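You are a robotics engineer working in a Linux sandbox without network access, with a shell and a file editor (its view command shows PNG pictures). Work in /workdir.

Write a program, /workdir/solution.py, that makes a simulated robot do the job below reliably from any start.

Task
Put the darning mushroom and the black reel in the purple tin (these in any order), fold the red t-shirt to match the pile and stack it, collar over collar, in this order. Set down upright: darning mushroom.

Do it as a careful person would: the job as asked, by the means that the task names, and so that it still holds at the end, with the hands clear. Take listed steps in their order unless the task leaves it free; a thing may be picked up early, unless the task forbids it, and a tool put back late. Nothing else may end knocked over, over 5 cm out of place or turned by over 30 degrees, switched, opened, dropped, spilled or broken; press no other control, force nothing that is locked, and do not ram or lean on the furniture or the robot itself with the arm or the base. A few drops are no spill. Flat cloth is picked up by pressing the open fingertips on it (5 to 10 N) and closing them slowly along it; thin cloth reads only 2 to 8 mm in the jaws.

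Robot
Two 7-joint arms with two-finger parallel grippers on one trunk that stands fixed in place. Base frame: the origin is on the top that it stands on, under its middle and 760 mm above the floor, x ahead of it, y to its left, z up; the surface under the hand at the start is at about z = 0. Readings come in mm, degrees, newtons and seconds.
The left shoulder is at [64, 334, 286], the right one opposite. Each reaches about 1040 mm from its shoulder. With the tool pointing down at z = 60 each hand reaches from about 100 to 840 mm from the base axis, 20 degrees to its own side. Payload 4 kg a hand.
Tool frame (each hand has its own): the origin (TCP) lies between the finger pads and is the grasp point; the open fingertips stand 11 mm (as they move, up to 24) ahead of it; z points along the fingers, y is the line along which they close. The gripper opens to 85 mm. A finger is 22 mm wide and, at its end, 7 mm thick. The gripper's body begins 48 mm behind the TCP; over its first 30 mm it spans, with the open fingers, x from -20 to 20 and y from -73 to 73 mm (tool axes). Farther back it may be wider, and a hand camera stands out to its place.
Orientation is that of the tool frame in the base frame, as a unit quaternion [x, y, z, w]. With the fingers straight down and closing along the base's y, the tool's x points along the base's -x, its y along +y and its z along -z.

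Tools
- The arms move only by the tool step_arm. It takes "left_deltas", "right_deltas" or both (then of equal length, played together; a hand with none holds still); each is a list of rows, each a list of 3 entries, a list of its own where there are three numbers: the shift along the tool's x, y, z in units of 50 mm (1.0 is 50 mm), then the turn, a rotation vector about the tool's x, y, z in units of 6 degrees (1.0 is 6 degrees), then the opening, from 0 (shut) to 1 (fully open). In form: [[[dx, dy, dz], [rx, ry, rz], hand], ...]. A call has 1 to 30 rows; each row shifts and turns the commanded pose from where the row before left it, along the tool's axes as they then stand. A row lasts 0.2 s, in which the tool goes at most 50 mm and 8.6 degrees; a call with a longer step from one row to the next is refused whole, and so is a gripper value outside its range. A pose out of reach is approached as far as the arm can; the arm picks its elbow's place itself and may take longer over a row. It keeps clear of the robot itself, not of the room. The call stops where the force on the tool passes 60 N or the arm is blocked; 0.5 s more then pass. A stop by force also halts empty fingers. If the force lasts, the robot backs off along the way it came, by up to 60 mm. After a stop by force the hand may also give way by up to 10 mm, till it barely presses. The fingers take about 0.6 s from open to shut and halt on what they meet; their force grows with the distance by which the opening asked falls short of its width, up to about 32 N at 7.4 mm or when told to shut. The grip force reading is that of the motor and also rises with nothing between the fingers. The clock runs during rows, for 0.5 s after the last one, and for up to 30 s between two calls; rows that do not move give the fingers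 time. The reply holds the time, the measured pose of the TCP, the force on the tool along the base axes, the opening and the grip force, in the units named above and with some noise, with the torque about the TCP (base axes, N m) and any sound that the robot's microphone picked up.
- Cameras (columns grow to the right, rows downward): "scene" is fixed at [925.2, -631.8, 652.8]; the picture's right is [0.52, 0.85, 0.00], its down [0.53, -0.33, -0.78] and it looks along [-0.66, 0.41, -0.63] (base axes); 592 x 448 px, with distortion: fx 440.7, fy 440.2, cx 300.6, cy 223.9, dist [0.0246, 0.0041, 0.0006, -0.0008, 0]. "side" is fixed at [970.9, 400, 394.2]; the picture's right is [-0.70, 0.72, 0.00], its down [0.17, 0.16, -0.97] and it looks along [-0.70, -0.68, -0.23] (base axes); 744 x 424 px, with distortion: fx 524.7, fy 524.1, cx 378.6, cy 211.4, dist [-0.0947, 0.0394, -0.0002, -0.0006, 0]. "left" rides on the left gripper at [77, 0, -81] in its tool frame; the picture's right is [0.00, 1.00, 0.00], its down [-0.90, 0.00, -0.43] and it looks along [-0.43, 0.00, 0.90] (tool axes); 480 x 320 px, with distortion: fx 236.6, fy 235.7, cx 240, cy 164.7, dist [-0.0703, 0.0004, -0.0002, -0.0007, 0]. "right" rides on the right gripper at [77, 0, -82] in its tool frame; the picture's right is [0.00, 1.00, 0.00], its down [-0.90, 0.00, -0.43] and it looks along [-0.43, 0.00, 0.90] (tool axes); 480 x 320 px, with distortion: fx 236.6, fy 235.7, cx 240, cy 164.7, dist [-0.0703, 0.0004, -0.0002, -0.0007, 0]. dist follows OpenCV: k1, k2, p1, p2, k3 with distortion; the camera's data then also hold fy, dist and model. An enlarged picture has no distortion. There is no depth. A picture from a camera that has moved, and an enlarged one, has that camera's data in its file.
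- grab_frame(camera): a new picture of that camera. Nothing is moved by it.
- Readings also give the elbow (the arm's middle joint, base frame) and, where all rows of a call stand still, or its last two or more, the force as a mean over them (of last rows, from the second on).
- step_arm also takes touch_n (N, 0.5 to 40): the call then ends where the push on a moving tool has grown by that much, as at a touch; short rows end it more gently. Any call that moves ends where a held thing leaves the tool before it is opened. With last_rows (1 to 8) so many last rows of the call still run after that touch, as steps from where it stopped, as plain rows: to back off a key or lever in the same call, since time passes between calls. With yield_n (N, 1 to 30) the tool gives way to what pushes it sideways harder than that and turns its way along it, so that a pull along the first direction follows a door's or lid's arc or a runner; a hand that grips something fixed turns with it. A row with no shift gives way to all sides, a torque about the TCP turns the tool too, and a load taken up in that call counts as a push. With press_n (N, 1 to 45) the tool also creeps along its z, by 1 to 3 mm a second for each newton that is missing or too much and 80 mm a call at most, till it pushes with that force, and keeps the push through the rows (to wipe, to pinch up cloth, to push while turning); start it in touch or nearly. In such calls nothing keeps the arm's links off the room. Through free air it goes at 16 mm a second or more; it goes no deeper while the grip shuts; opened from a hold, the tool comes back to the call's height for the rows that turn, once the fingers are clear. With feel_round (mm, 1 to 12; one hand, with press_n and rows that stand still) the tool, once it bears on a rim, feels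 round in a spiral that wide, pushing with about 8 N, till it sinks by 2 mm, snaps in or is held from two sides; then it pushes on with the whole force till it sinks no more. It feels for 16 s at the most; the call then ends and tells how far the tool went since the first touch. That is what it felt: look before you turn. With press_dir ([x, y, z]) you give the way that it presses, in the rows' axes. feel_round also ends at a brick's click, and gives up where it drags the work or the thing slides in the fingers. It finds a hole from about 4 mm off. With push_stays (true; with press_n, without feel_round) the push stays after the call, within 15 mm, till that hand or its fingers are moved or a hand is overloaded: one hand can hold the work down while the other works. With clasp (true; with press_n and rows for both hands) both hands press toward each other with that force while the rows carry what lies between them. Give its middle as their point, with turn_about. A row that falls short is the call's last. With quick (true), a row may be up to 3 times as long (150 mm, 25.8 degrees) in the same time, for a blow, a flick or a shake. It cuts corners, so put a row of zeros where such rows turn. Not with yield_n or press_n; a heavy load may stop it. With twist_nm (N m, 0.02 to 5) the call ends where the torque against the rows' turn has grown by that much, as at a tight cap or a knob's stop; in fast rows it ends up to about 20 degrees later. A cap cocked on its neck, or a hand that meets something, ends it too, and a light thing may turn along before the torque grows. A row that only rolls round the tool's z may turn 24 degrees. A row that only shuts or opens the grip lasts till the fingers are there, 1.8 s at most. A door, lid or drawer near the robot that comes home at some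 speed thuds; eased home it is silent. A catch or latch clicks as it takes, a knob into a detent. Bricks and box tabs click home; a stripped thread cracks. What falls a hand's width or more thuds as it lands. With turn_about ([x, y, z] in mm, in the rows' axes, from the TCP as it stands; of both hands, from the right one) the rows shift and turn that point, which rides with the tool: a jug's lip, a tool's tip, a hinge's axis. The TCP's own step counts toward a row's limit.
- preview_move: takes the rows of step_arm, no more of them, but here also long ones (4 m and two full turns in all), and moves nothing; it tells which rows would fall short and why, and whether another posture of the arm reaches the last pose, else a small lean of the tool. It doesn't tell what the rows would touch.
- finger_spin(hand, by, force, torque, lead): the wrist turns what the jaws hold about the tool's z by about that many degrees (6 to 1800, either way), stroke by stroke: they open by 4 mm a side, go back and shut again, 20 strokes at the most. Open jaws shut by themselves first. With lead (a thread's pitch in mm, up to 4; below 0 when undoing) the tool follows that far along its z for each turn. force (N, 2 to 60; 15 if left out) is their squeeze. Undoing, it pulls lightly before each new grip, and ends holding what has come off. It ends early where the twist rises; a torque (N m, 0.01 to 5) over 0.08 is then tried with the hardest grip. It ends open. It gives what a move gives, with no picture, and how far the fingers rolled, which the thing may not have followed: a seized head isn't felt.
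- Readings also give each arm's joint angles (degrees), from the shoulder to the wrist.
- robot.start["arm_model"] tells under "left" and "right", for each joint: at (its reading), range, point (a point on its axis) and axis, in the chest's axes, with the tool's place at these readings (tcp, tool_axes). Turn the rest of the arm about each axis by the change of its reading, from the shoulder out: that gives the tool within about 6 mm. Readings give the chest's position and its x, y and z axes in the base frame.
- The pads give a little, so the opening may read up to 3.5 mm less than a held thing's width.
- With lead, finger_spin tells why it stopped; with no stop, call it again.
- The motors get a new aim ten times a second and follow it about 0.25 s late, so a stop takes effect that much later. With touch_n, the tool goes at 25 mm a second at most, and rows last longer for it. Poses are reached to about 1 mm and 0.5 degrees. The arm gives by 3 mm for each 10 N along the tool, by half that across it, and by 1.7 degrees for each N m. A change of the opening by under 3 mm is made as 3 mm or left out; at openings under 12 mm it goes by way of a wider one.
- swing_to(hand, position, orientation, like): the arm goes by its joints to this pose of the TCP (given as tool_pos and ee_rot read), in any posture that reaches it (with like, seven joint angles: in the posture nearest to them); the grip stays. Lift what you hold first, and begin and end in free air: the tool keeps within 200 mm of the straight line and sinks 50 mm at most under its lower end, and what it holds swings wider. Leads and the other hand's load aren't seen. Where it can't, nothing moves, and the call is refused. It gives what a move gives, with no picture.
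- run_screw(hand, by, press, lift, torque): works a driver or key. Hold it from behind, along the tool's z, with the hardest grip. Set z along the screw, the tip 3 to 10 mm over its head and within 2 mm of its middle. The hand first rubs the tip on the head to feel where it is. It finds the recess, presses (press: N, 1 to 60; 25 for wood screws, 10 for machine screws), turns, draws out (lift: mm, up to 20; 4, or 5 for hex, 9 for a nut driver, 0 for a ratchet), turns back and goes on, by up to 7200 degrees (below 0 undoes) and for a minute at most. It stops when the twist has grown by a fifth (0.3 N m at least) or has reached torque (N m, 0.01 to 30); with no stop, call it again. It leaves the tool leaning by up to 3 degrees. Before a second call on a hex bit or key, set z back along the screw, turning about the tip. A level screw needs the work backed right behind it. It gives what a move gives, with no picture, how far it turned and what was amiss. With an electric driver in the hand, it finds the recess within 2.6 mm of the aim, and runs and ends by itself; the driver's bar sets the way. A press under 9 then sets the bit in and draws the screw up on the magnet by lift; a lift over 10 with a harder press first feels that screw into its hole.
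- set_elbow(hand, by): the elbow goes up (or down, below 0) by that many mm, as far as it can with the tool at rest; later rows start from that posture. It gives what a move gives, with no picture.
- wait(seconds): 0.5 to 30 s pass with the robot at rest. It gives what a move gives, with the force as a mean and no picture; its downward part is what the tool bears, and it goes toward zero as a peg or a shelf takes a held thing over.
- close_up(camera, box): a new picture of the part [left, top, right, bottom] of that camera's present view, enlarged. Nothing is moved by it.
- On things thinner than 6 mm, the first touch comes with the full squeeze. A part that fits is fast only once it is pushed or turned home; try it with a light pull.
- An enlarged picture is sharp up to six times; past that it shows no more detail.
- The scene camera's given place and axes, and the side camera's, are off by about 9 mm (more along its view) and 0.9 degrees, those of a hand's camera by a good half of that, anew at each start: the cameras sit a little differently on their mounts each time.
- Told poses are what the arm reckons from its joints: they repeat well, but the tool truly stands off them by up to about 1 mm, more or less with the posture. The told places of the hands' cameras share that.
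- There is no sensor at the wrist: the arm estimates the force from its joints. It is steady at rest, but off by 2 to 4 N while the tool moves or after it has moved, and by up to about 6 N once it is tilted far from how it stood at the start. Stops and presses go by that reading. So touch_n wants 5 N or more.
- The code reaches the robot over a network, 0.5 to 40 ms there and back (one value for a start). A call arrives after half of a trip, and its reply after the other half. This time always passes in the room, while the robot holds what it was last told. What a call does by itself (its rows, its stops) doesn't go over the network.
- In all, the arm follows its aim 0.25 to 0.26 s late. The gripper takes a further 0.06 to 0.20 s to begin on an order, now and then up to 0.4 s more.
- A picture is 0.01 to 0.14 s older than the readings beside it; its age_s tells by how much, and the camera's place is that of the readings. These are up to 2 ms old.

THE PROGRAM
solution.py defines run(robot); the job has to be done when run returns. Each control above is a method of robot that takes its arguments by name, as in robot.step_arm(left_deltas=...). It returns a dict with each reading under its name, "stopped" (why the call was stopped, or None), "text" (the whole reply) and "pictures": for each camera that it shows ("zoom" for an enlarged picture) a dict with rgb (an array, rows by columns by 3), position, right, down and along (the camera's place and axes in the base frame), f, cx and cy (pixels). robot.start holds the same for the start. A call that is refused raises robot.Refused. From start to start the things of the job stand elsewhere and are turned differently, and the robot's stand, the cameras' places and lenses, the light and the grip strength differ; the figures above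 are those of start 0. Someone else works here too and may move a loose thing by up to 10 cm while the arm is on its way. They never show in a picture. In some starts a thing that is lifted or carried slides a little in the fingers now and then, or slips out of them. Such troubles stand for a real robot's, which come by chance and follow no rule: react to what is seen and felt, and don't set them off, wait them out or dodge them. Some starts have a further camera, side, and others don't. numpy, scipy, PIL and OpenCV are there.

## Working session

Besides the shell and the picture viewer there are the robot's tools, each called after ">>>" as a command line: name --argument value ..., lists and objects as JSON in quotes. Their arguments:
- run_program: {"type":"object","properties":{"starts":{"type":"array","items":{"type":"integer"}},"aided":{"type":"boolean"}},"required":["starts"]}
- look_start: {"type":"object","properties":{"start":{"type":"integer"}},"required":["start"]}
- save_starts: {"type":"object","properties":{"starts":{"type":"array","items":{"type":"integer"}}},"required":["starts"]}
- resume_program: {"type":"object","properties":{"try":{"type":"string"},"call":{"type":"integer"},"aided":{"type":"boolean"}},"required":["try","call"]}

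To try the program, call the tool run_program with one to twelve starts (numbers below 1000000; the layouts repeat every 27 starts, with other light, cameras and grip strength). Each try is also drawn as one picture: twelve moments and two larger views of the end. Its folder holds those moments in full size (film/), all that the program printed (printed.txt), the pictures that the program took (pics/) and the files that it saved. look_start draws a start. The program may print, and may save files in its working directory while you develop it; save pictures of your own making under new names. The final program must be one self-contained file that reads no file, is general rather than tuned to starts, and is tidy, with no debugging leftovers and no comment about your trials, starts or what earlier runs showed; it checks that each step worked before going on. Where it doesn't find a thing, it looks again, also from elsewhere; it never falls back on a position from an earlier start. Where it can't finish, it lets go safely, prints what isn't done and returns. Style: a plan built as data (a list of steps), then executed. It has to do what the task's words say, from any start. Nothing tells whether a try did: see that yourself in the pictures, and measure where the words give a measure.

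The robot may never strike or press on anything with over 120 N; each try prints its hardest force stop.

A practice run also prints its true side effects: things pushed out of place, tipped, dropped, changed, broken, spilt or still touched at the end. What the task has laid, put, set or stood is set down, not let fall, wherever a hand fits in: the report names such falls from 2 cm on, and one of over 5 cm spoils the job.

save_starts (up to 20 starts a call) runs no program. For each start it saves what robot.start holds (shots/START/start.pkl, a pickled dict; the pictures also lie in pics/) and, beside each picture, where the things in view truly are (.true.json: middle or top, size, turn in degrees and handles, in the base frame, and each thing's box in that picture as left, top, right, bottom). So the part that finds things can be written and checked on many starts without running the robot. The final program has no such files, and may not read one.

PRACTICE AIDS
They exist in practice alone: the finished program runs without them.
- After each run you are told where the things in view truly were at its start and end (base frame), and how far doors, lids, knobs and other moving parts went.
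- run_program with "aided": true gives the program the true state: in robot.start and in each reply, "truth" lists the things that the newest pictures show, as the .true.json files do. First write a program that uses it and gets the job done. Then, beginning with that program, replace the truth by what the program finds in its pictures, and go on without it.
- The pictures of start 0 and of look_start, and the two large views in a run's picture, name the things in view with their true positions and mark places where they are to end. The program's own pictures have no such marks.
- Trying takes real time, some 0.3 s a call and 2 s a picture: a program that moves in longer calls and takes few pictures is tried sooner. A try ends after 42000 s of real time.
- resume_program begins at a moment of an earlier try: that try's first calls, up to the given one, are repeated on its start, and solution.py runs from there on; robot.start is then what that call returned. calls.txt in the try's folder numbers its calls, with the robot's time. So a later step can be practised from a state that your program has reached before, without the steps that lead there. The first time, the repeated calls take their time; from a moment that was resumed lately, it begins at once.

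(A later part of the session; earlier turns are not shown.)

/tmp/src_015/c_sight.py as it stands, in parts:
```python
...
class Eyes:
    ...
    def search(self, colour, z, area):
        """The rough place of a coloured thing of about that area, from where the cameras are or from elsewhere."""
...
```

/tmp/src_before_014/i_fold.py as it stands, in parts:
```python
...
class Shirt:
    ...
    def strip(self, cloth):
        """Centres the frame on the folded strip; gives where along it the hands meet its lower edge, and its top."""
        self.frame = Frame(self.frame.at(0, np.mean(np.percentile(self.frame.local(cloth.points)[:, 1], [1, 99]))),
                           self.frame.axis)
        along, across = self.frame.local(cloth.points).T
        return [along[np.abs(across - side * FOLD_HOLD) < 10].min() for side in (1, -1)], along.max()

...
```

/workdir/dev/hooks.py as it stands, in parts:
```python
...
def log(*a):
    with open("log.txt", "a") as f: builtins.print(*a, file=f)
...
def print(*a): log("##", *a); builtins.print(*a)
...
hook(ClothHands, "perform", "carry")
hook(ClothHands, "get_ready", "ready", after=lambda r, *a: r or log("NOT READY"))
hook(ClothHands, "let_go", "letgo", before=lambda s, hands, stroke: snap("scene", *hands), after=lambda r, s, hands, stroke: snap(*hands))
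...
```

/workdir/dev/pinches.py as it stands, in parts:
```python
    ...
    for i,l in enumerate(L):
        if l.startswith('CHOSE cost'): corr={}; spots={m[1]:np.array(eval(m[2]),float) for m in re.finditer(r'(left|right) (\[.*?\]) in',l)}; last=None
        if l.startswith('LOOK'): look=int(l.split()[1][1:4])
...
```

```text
    if time.time() - DEV["t0"] > DEV.get("limit", 8400): raise RuntimeError("dev time limit")
                                                         ^^^^^^^^^^^^^^^^^^^^^^^^^^^^^^^^^^^^
RuntimeError: dev time limit

start 11: the program ran to its end; ended at 603 s after 358 calls; force stops 0; side effects: child tee is still touched; picture: runs/015_start11/film.png
truly, at the start (base frame, mm): darning mushroom middle [153.0, 176.0, 41.0], turned 88.0 degrees; purple tin top [177.0, 45.0, 13.0], turned 88.0 degrees; black reel middle [221.0, 209.0, 29.0], turned 88.0 degrees; red t-shirt middle [331.0, -343.0, 35.0], its own corners (two of the hem, then the upper outer ends) [[323.0, -387.0, 1.0], [303.0, -337.0, 2.0], [321.0, -227.0, 1.0], [388.0, -382.0, 1.0]], the middle of its top edge [331.0, -313.0, 56.0], 18% lying open; folded yellow t-shirt middle [410.0, 73.0, 40.0], turned 93.0 degrees; folded teal t-shirt middle [409.0, 80.0, 19.0], turned 90.0 degrees; white pile board middle [411.0, 78.0, 5.0], turned 92.0 degrees; purple tin middle [177.0, 45.0, 27.0], turned 88.0 degrees; small work board middle [179.0, 100.0, 5.0], turned 88.0 degrees
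truly, at the end (base frame, mm): darning mushroom middle [175.0, 68.0, 45.0], turned 65.0 degrees; purple tin top [177.0, 45.0, 13.0], turned 88.0 degrees; black reel middle [174.0, 11.0, 33.0], turned 89.0 degrees; red t-shirt middle [365.0, -496.0, 36.0], its own corners (two of the hem, then the upper outer ends) [[409.0, -279.0, 2.0], [338.0, -304.0, 4.0], [397.0, -568.0, 10.0], [284.0, -457.0, 3.0]], the middle of its top edge [309.0, -704.0, 57.0], 35% lying open; blue shorts middle [431.0, -741.0, 31.0], its own corners (two of the hem, then the upper outer ends) [[481.0, -757.0, 1.0], [439.0, -641.0, 1.0], [397.0, -690.0, 1.0], [400.0, -734.0, 1.0]], the middle of its top edge [338.0, -772.0, 5.0], 26% lying open; folded yellow t-shirt middle [410.0, 73.0, 40.0], turned 93.0 degrees; folded teal t-shirt middle [409.0, 80.0, 19.0], turned 90.0 degrees; white pile board middle [411.0, 78.0, 5.0], turned 92.0 degrees; purple tin middle [177.0, 45.0, 27.0], turned 88.0 degrees
truly, parts that move: blue door tag turns from -35 (shut) to 35 (open) degrees: -0 at the start, -0 to -0 on the way, -0 at the end; door key turns from -35 (shut) to 35 (open) degrees: 0 at the start, 0 to 0 on the way, 0 at the end; black door tag turns from -35 (shut) to 35 (open) degrees: -0 at the start, -0 to -0 on the way, -0 at the end; bead loop turns from -35 (shut) to 35 (open) degrees: 0 at the start, 0 to 0 on the way, 0 at the end; key fob turns from -35 (shut) to 35 (open) degrees: -0 at the start, -0 to -0 on the way, -0 at the end; cellar key turns from -35 (shut) to 35 (open) degrees: 0 at the start, 0 to 0 on the way, 0 at the end
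n.py", line 430, in carry
    self.move(*self.planner.ease(self.pose, waypoints), step=step)
    ~~~~~~~~~^^^^^^^^^^^^^^^^^^^^^^^^^^^^^^^^^^^^^^^^^^^^^^^^^^^^^
  File "solution.py", line 459, in move
    self.reply = self.robot.step_arm(**self.deltas(part), **options)
                 ~~~~~~~~~~~~~~~~~~~^^^^^^^^^^^^^^^^^^^^^^^^^^^^^^^^
  File "solution.py", line 1967, in step_arm
    if time.time() - DEV["t0"] > DEV.get("limit", 8400): raise RuntimeError("dev time limit")
                                                         ^^^^^^^^^^^^^^^^^^^^^^^^^^^^^^^^^^^^
RuntimeError: dev time limit

start 12: the program ran to its end; ended at 661 s after 403 calls; force stops 0; side effects: child tee is still touched; picture: runs/015_start12/film.png
truly, at the start (base frame, mm): darning mushroom middle [231.0, -154.0, 41.0], turned 130.0 degrees; purple tin top [336.0, -235.0, 13.0], turned 130.0 degrees; black reel middle [259.0, -85.0, 29.0], turned 130.0 degrees; red t-shirt middle [683.0, -362.0, 32.0], its own corners (two of the hem, then the upper outer ends) [[736.0, -303.0, 1.0], [691.0, -360.0, 1.0], [579.0, -328.0, 1.0], [776.0, -378.0, 1.0]], the middle of its top edge [608.0, -406.0, 5.0], 20% lying open; folded yellow t-shirt middle [441.0, -11.0, 40.0], turned 136.0 degrees; folded teal t-shirt middle [436.0, -5.0, 19.0], turned 134.0 degrees; white pile board middle [438.0, -7.0, 5.0], turned 135.0 degrees; bottle cap middle [351.0, -717.0, 185.0], turned 147.0 degrees; water bottle middle [351.0, -717.0, 94.0], turned 147.0 degrees; crumpled tissue middle [320.0, -629.0, 8.0], its own corners [[343.0, -640.0, 0.0], [324.0, -607.0, 0.0], [301.0, -620.0, 0.0], [315.0, -656.0, 0.0]], 56% lying open; purple tin middle [336.0, -235.0, 27.0], turned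 130.0 degrees; butterfly ornament middle [112.0, -741.0, 295.0], turned 135.0 degrees; small work board middle [300.0, -193.0, 5.0], turned 130.0 degrees; aerial cable end middle [-10.0, -599.0, 363.0]; tub lid middle [339.0, -834.0, 115.0], turned 139.0 degrees; tissue pack middle [210.0, -715.0, 26.0]
truly, at the end (base frame, mm): darning mushroom middle [355.0, -259.0, 45.0], turned 130.0 degrees; black reel middle [315.0, -213.0, 33.0], turned 130.0 degrees; red t-shirt middle [781.0, -232.0, 225.0], its own corners (two of the hem, then the upper outer ends) [[717.0, -134.0, 419.0], [875.0, -307.0, 416.0], [871.0, -348.0, 92.0], [635.0, -193.0, 114.0]], the middle of its top edge [775.0, -288.0, 40.0], 20% lying open
truly, parts that move: cream card box right lid wing turns from 90 (shut) to 0 (open) degrees: 0 at the start, 0 to 0 on the way, 0 at the end; blue door tag turns from -35 (shut) to 35 (open) degrees: -0 at the start, -0 to -0 on the way, -0 at the end; door key turns from -35 (shut) to 35 (open) degrees: 0 at the start, 0 to 0 on the way, 0 at the end; cellar key turns from -35 (shut) to 35 (open) degrees: 0 at the start, 0 to 0 on the way, 0 at the end; bead loop turns from -35 (shut) to 35 (open) degrees: 0 at the start, 0 to 0 on the way, 0 at the end; black door tag turns from -35 (shut) to 35 (open) degrees: -0 at the start, -0 to -0 on the way, -0 at the end; key fob turns from -35 (shut) to 35 (open) degrees: -0 at the start, -0 to -0 on the way, -0 at the end; remote plus key slides from 0 (shut) to 2 (open) mm: -0 at the start, -0 to -0 on the way, -0 at the end
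spread the shirt face down: the cloth does not come into the fingers
fold up the shirt's hem: the hem lies out of reach
n.py", line 430, in carry
    self.move(*self.planner.ease(self.pose, waypoints), step=step)
    ~~~~~~~~~^^^^^^^^^^^^^^^^^^^^^^^^^^^^^^^^^^^^^^^^^^^^^^^^^^^^^
  File "solution.py", line 459, in move
    self.reply = self.robot.step_arm(**self.deltas(part), **options)
                 ~~~~~~~~~~~~~~~~~~~^^^^^^^^^^^^^^^^^^^^^^^^^^^^^^^^
  File "solution.py", line 1967, in step_arm
    if time.time() - DEV["t0"] > DEV.get("limit", 8400): raise RuntimeError("dev time limit")
                                                         ^^^^^^^^^^^^^^^^^^^^^^^^^^^^^^^^^^^^
RuntimeError: dev time limit

start 16: the program ran to its end; ended at 614 s after 397 calls; force stops 0; side effects: child tee is still touched; picture: runs/015_start16/film.png
truly, at the start (base frame, mm): darning mushroom middle [157.0, 375.0, 41.0], turned 90.0 degrees; purple tin top [185.0, 245.0, 13.0], turned 90.0 degrees; black reel middle [223.0, 410.0, 29.0], turned 90.0 degrees; red t-shirt middle [330.0, -117.0, 35.0], its own corners (two of the hem, then the upper outer ends) [[337.0, -73.0, 1.0], [357.0, -123.0, 2.0], [340.0, -232.0, 1.0], [272.0, -77.0, 1.0]], the middle of its top edge [330.0, -146.0, 57.0], 18% lying open; folded yellow t-shirt middle [404.0, 280.0, 40.0], turned 91.0 degrees; wrist strap middle [224.0, 630.0, 2.0]; folded teal t-shirt middle [405.0, 289.0, 19.0], turned 89.0 degrees; white pile board middle [405.0, 285.0, 5.0], turned 90.0 degrees; purple tin middle [185.0, 245.0, 27.0], turned 90.0 degrees; charging cable plug middle [175.0, 648.0, 3.0], turned 126.0 degrees; power bank middle [139.0, 715.0, 12.0], turned 80.0 degrees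; small work board middle [185.0, 300.0, 5.0], turned 90.0 degrees
truly, at the end (base frame, mm): darning mushroom middle [187.0, 209.0, 45.0], turned 90.0 degrees; purple tin top [185.0, 245.0, 13.0], turned 90.0 degrees; black reel middle [185.0, 277.0, 33.0], turned 105.0 degrees; red t-shirt middle [125.0, -127.0, 281.0], its own corners (two of the hem, then the upper outer ends) [[90.0, -353.0, 354.0], [82.0, -132.0, 293.0], [150.0, -7.0, 79.0], [77.0, -78.0, 212.0]], the middle of its top edge [136.0, 55.0, 337.0], 20% lying open; bottle cap middle [-159.0, -155.0, 185.0], turned 102.0 degrees; purple tin middle [185.0, 245.0, 27.0], turned 90.0 degrees; blue door tag middle [-71.0, -294.0, 4.0], turned to -0.0 degrees (shut -35.0, open 35.0); door key middle [-87.0, -281.0, 7.0], turned to 0.0 degrees (shut -35.0, open 35.0); black door tag middle [-97.0, -311.0, 2.0], turned to -0.0 degrees (shut -35.0, open 35.0)
truly, parts that move: door key turns from -35 (shut) to 35 (open) degrees: 0 at the start, 0 to 0 on the way, 0 at the end; bead loop turns from -35 (shut) to 35 (open) degrees: 0 at the start, 0 to 0 on the way, 0 at the end; blue door tag turns from -35 (shut) to 35 (open) degrees: -0 at the start, -0 to -0 on the way, -0 at the end; black door tag turns from -35 (shut) to 35 (open) degrees: -0 at the start, -0 to -0 on the way, -0 at the end; cellar key turns from -35 (shut) to 35 (open) degrees: 0 at the start, 0 to 0 on the way, 0 at the end; key fob turns from -35 (shut) to 35 (open) degrees: -0 at the start, -0 to -0 on the way, -0 at the end
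fold up the shirt's hem: the hem lies out of reach
n.py", line 430, in carry
    self.move(*self.planner.ease(self.pose, waypoints), step=step)
    ~~~~~~~~~^^^^^^^^^^^^^^^^^^^^^^^^^^^^^^^^^^^^^^^^^^^^^^^^^^^^^
  File "solution.py", line 459, in move
    self.reply = self.robot.step_arm(**self.deltas(part), **options)
                 ~~~~~~~~~~~~~~~~~~~^^^^^^^^^^^^^^^^^^^^^^^^^^^^^^^^
  File "solution.py", line 1967, in step_arm
    if time.time() - DEV["t0"] > DEV.get("limit", 8400): raise RuntimeError("dev time limit")
                                                         ^^^^^^^^^^^^^^^^^^^^^^^^^^^^^^^^^^^^
RuntimeError: dev time limit
```

```bash
cd /workdir; cat > dev/story.py <<'E'
# story.py RUN [starts]: one line per start
import sys,re,glob
for f in sorted(glob.glob(f'/workdir/runs/{sys.argv[1]}_start*/log.txt'),key=lambda r:int(r.split('start')[1].split('/')[0])):
    s=f.split('start')[1].split('/')[0]
    if len(sys.argv)>2 and s not in sys.argv[2].split(','): continue
    out=[]
    for l in open(f):
        if l.startswith('LOOK'): out.append('|'+str(int(l.split()[1][1:4].strip('_'))))
        elif l.startswith('LIE') and 'None' not in l[:9]: out.append('L'+l[5:7].strip(','))
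        elif l.startswith('NECK') and re.search(r'true face -?1',l): v=float(l.split()[2]); t=int(l.split()[-1]); out.append(('F' if v>.06 else 'B')+('' if (v>.06)==(t==-1) else '!'))
        elif l.startswith('VERDICT'): w=l.split(); out.append(('OK' if 'True' in w[1] else 'no')+f"(r{w[3]},e{l.split('end ')[1].split()[0]})")
        elif l.startswith('CHOSE cost'): out.append('c'+str(round(float(l.split()[2])))+('' if 'left' in l and 'right' in l else 's'))
        elif l.startswith('CHOSE None'): pass
        elif l.startswith('NOT READY'): out.append('x')
        elif l.startswith('STEP'): out.append('<'+''.join(l.split()[1:]).replace('fold_','')+'>')
        elif l.startswith('##'): out.append('#'+l.split(': ')[-1].strip()[-22:].replace(' ','_'))
    print(s+':',' '.join(out).replace('| ','|'))
E
python3 dev/story.py 015; python3 dev/looks.py 015 0,3,4,8,12,11
```

```text
0: |23 c4s |29 c6 |39 L5 F c7 |51 L1 c2 |64 L3 c4 |76 L0 B OK(r0.65,e5.8) <side1> |78 c8 |88 <side-1> |89 c0s |96 c0s |102 <hem> |103 c2 |113 <stack> |116 c4 |128 #not_of_the_pile's_size |134 c3s |140 c8 |150 L4 F! c8 |162 L0 B no(r1.71,e18.0) c4
1: |23 c5s |29 c4 |39 L4 B c7 |50 L7 F c16 |61 L2 c8 |71 L0 B OK(r0.57,e18.0) <side1> |76 c6 |86 <side-1> |87 c1 |98 <hem> |99 #_hem_lies_out_of_reach |102 c3s #_come_into_the_fingers |107 c4s |113 c2 |123 c2 |134 L8 B c9 |145 L0 F c11 |159 L0 F c8
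2: |23 c4s |29 c0 |42 L5 F c6 |56 L1 c4 |66 L3 B c7 |80 L0 B no(r2.32,e18.0) c8 |94 L0 B no(r1.34,e16.3) c7 |108 L3 c8 |121 L0 B no(r1.62,e13.0) c4 |135 L0 B OK(r0.85,e6.3) <side1> |140 c0 |150 <side-1> |154 c5 |165 <hem> |166 c6 #_not_where_it_was_seen <hem> |171 c6 #_not_where_it_was_seen <hem> |176 #not_of_the_pile's_size |179 c5s |187 c0
3: |24 c5s |32 c10 |43 L4 F c6s |50 c8 |62 L2 c8 |73 L5 B c18 |84 L1 c10 |97 L9 B c7 |111 L0 B no(r1.47,e9.2) c10 |125 L0 B OK(r0.97,e9.4) <side1> |130 c8 |140 <side-1> |143 c3s |150 c0s |157 <hem> |158 #ed_shirt_is_not_square |161 c1s |167 c6
4: |23 c4s |29 c4 |39 L5 F c7 |53 L1 c3 |66 L0 B no(r0.90,e18.0) c15 |80 L2 c2 |93 L3 c4 |106 L3 c5 |116 L0 B OK(r0.47,e6.7) <side1> |121 c0s |127 c2s |133 c0s |139 <side-1> |140 c0s |147 c0s |153 <hem> |154 c2 |164 <stack> |168 c6
5: |23 c5s |29 c0 |39 L4 F c3 |53 L0 B no(r1.56,e9.2) c8 |64 L0 B OK(r0.99,e9.3) <side1> |68 c2s |77 c0s |86 <side-1> |90 c4 |101 <hem> |102 c5 #_come_into_the_fingers <hem> |108 #ed_shirt_is_not_square |111 c4s #_come_into_the_fingers |116 c4s #_come_into_the_fingers |121 c4s |127 c0 |137 c3 |147 L8 B c11
6: |26 c5s |32 c3 |42 L4 B c9 |53 L0 F c12 |64 L0 F c11 |78 L0 F c10 |92 L0 F c11 |106 L0 F c10 |120 L0 F c11 |134 L0 F c11 |148 L0 F c10 |162 L0 F c10 |173 L0 F c11
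7: |23 c6s |29 c2 |39 L4 B c6 |53 L0 F c8 |67 L0 B no(r2.05,e14.7) c10 |81 L0 B no(r1.74,e13.5) c7 |95 L9 B c7 |109 L0 B no(r2.00,e18.0) c6 |123 L0 B no(r1.81,e18.0) c6 |137 L0 B OK(r1.73,e18.0) <side1> |142 c1 |153 c0s |161 <side-1> |163 c2 |173 <hem> |174 c16
8: #s_now_the_measured_one |29 c5s |35 c4 |48 L2 c4 |59 L3 c6 |72 L0 B OK(r0.64,e5.1) <side1> |77 c7 |87 <side-1> |90 c0s |96 c0s |102 <hem> |103 c7 |113 <stack> |116 c5 |127 #not_of_the_pile's_size |130 c3s |136 c3 |146 L4 c5 |156 L0 F c21 |170 L0 B no(r1.61,e18.0) c13
11: |26 c5s |32 c1 |42 c7 |52 L3 B c10 |66 L2 c15 |76 L2 c7 |88 L2 c6 |101 L2 c4 |111 L3 c1 |121 c4s |127 c0
12: |23 c4s |29 c8 #_come_into_the_fingers |35 c3s |42 c5 |52 L4 B c12 |66 L0 B OK(r0.94,e18.0) <side1> |71 c3 |82 <side-1> |84 c0s |90 c0s |97 c0s |103 <hem> |104 #_hem_lies_out_of_reach |107 c5s |114 c5 |124 L4 c10 |134 L3 c5 |145 L3 c6
16: |23 c6s |29 c3 |39 L4 B c0 |53 L0 B no(r0.99,e18.0) c9 |67 L0 F c8 |81 L2 c8 |94 L0 B OK(r0.66,e18.0) <side1> |99 c7 |111 <side-1> |114 c1 |124 <hem> |127 #_hem_lies_out_of_reach |132 c6s |138 c1 |148 L5 F c0
160
```

View /workdir/view/a.png

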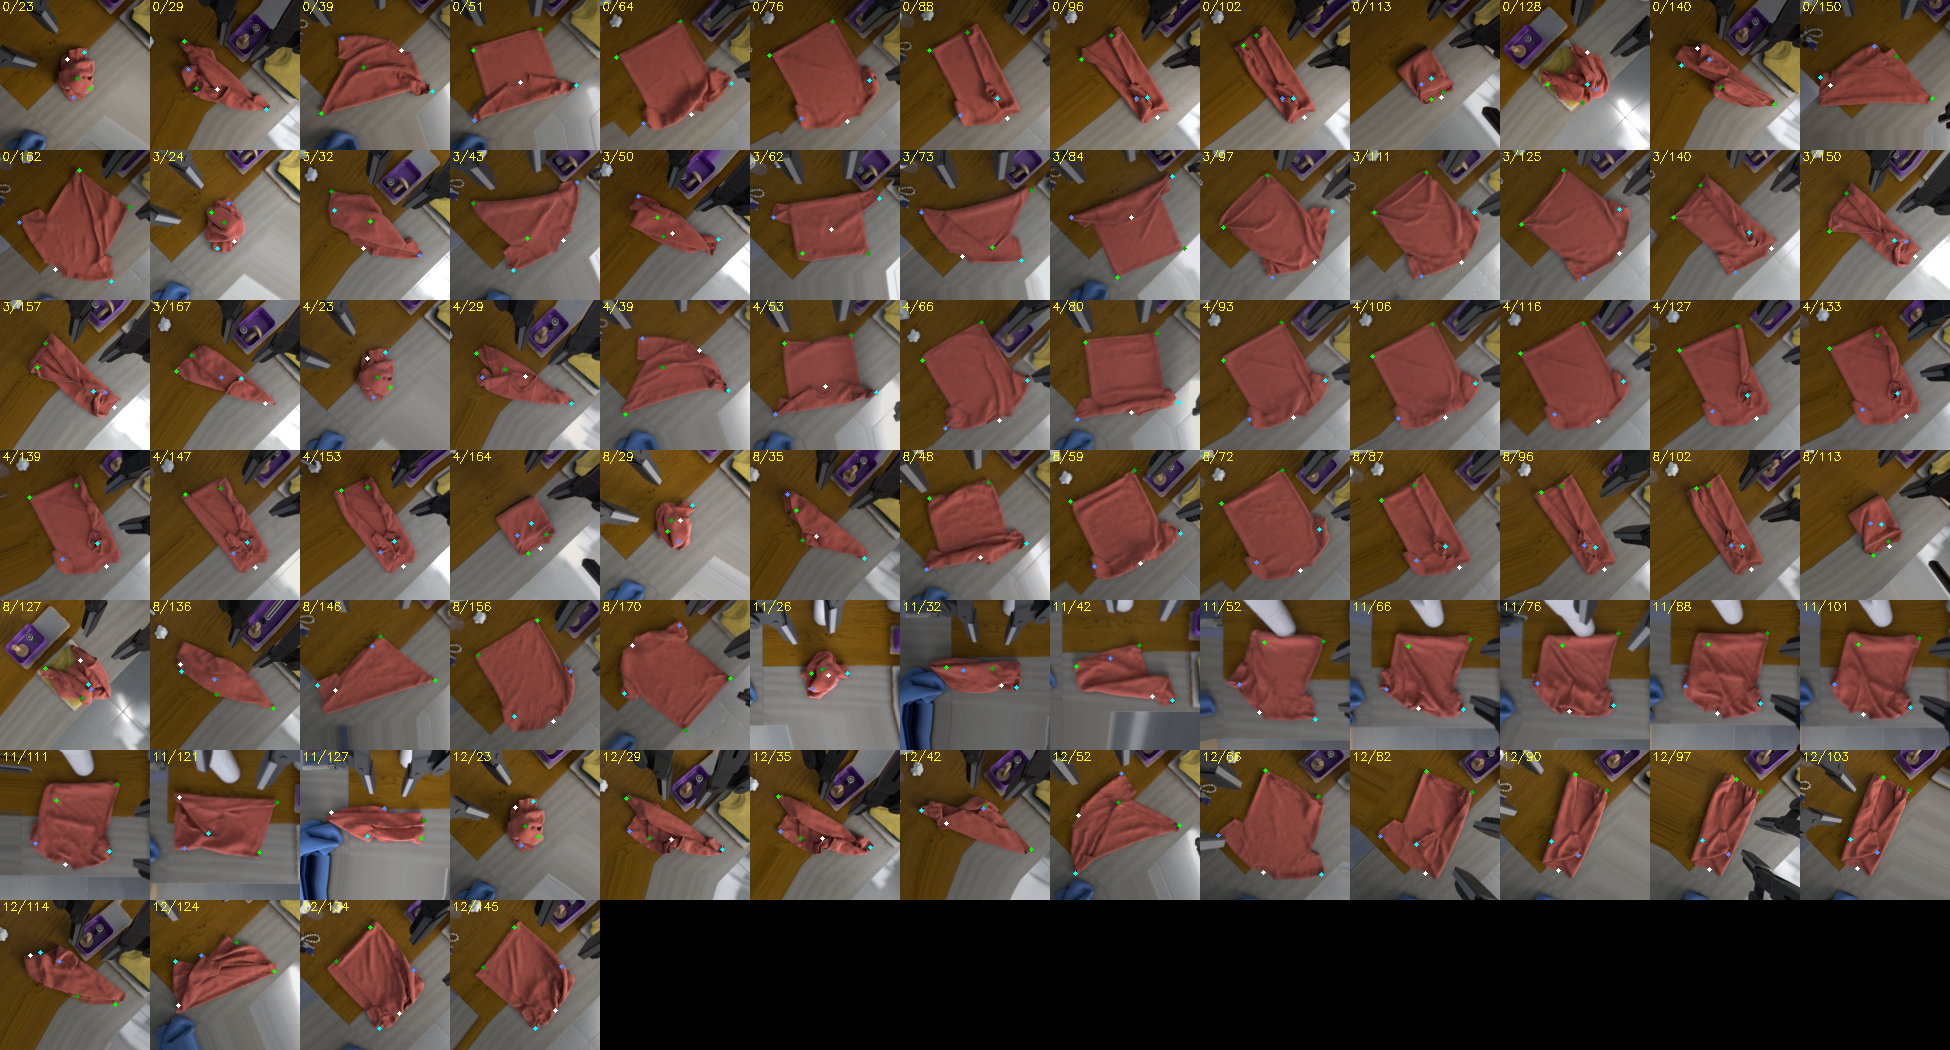

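```bash
cd /workdir && python3 dev/looks.py 015 1,2,5,6,7,16
```

```text
160
```

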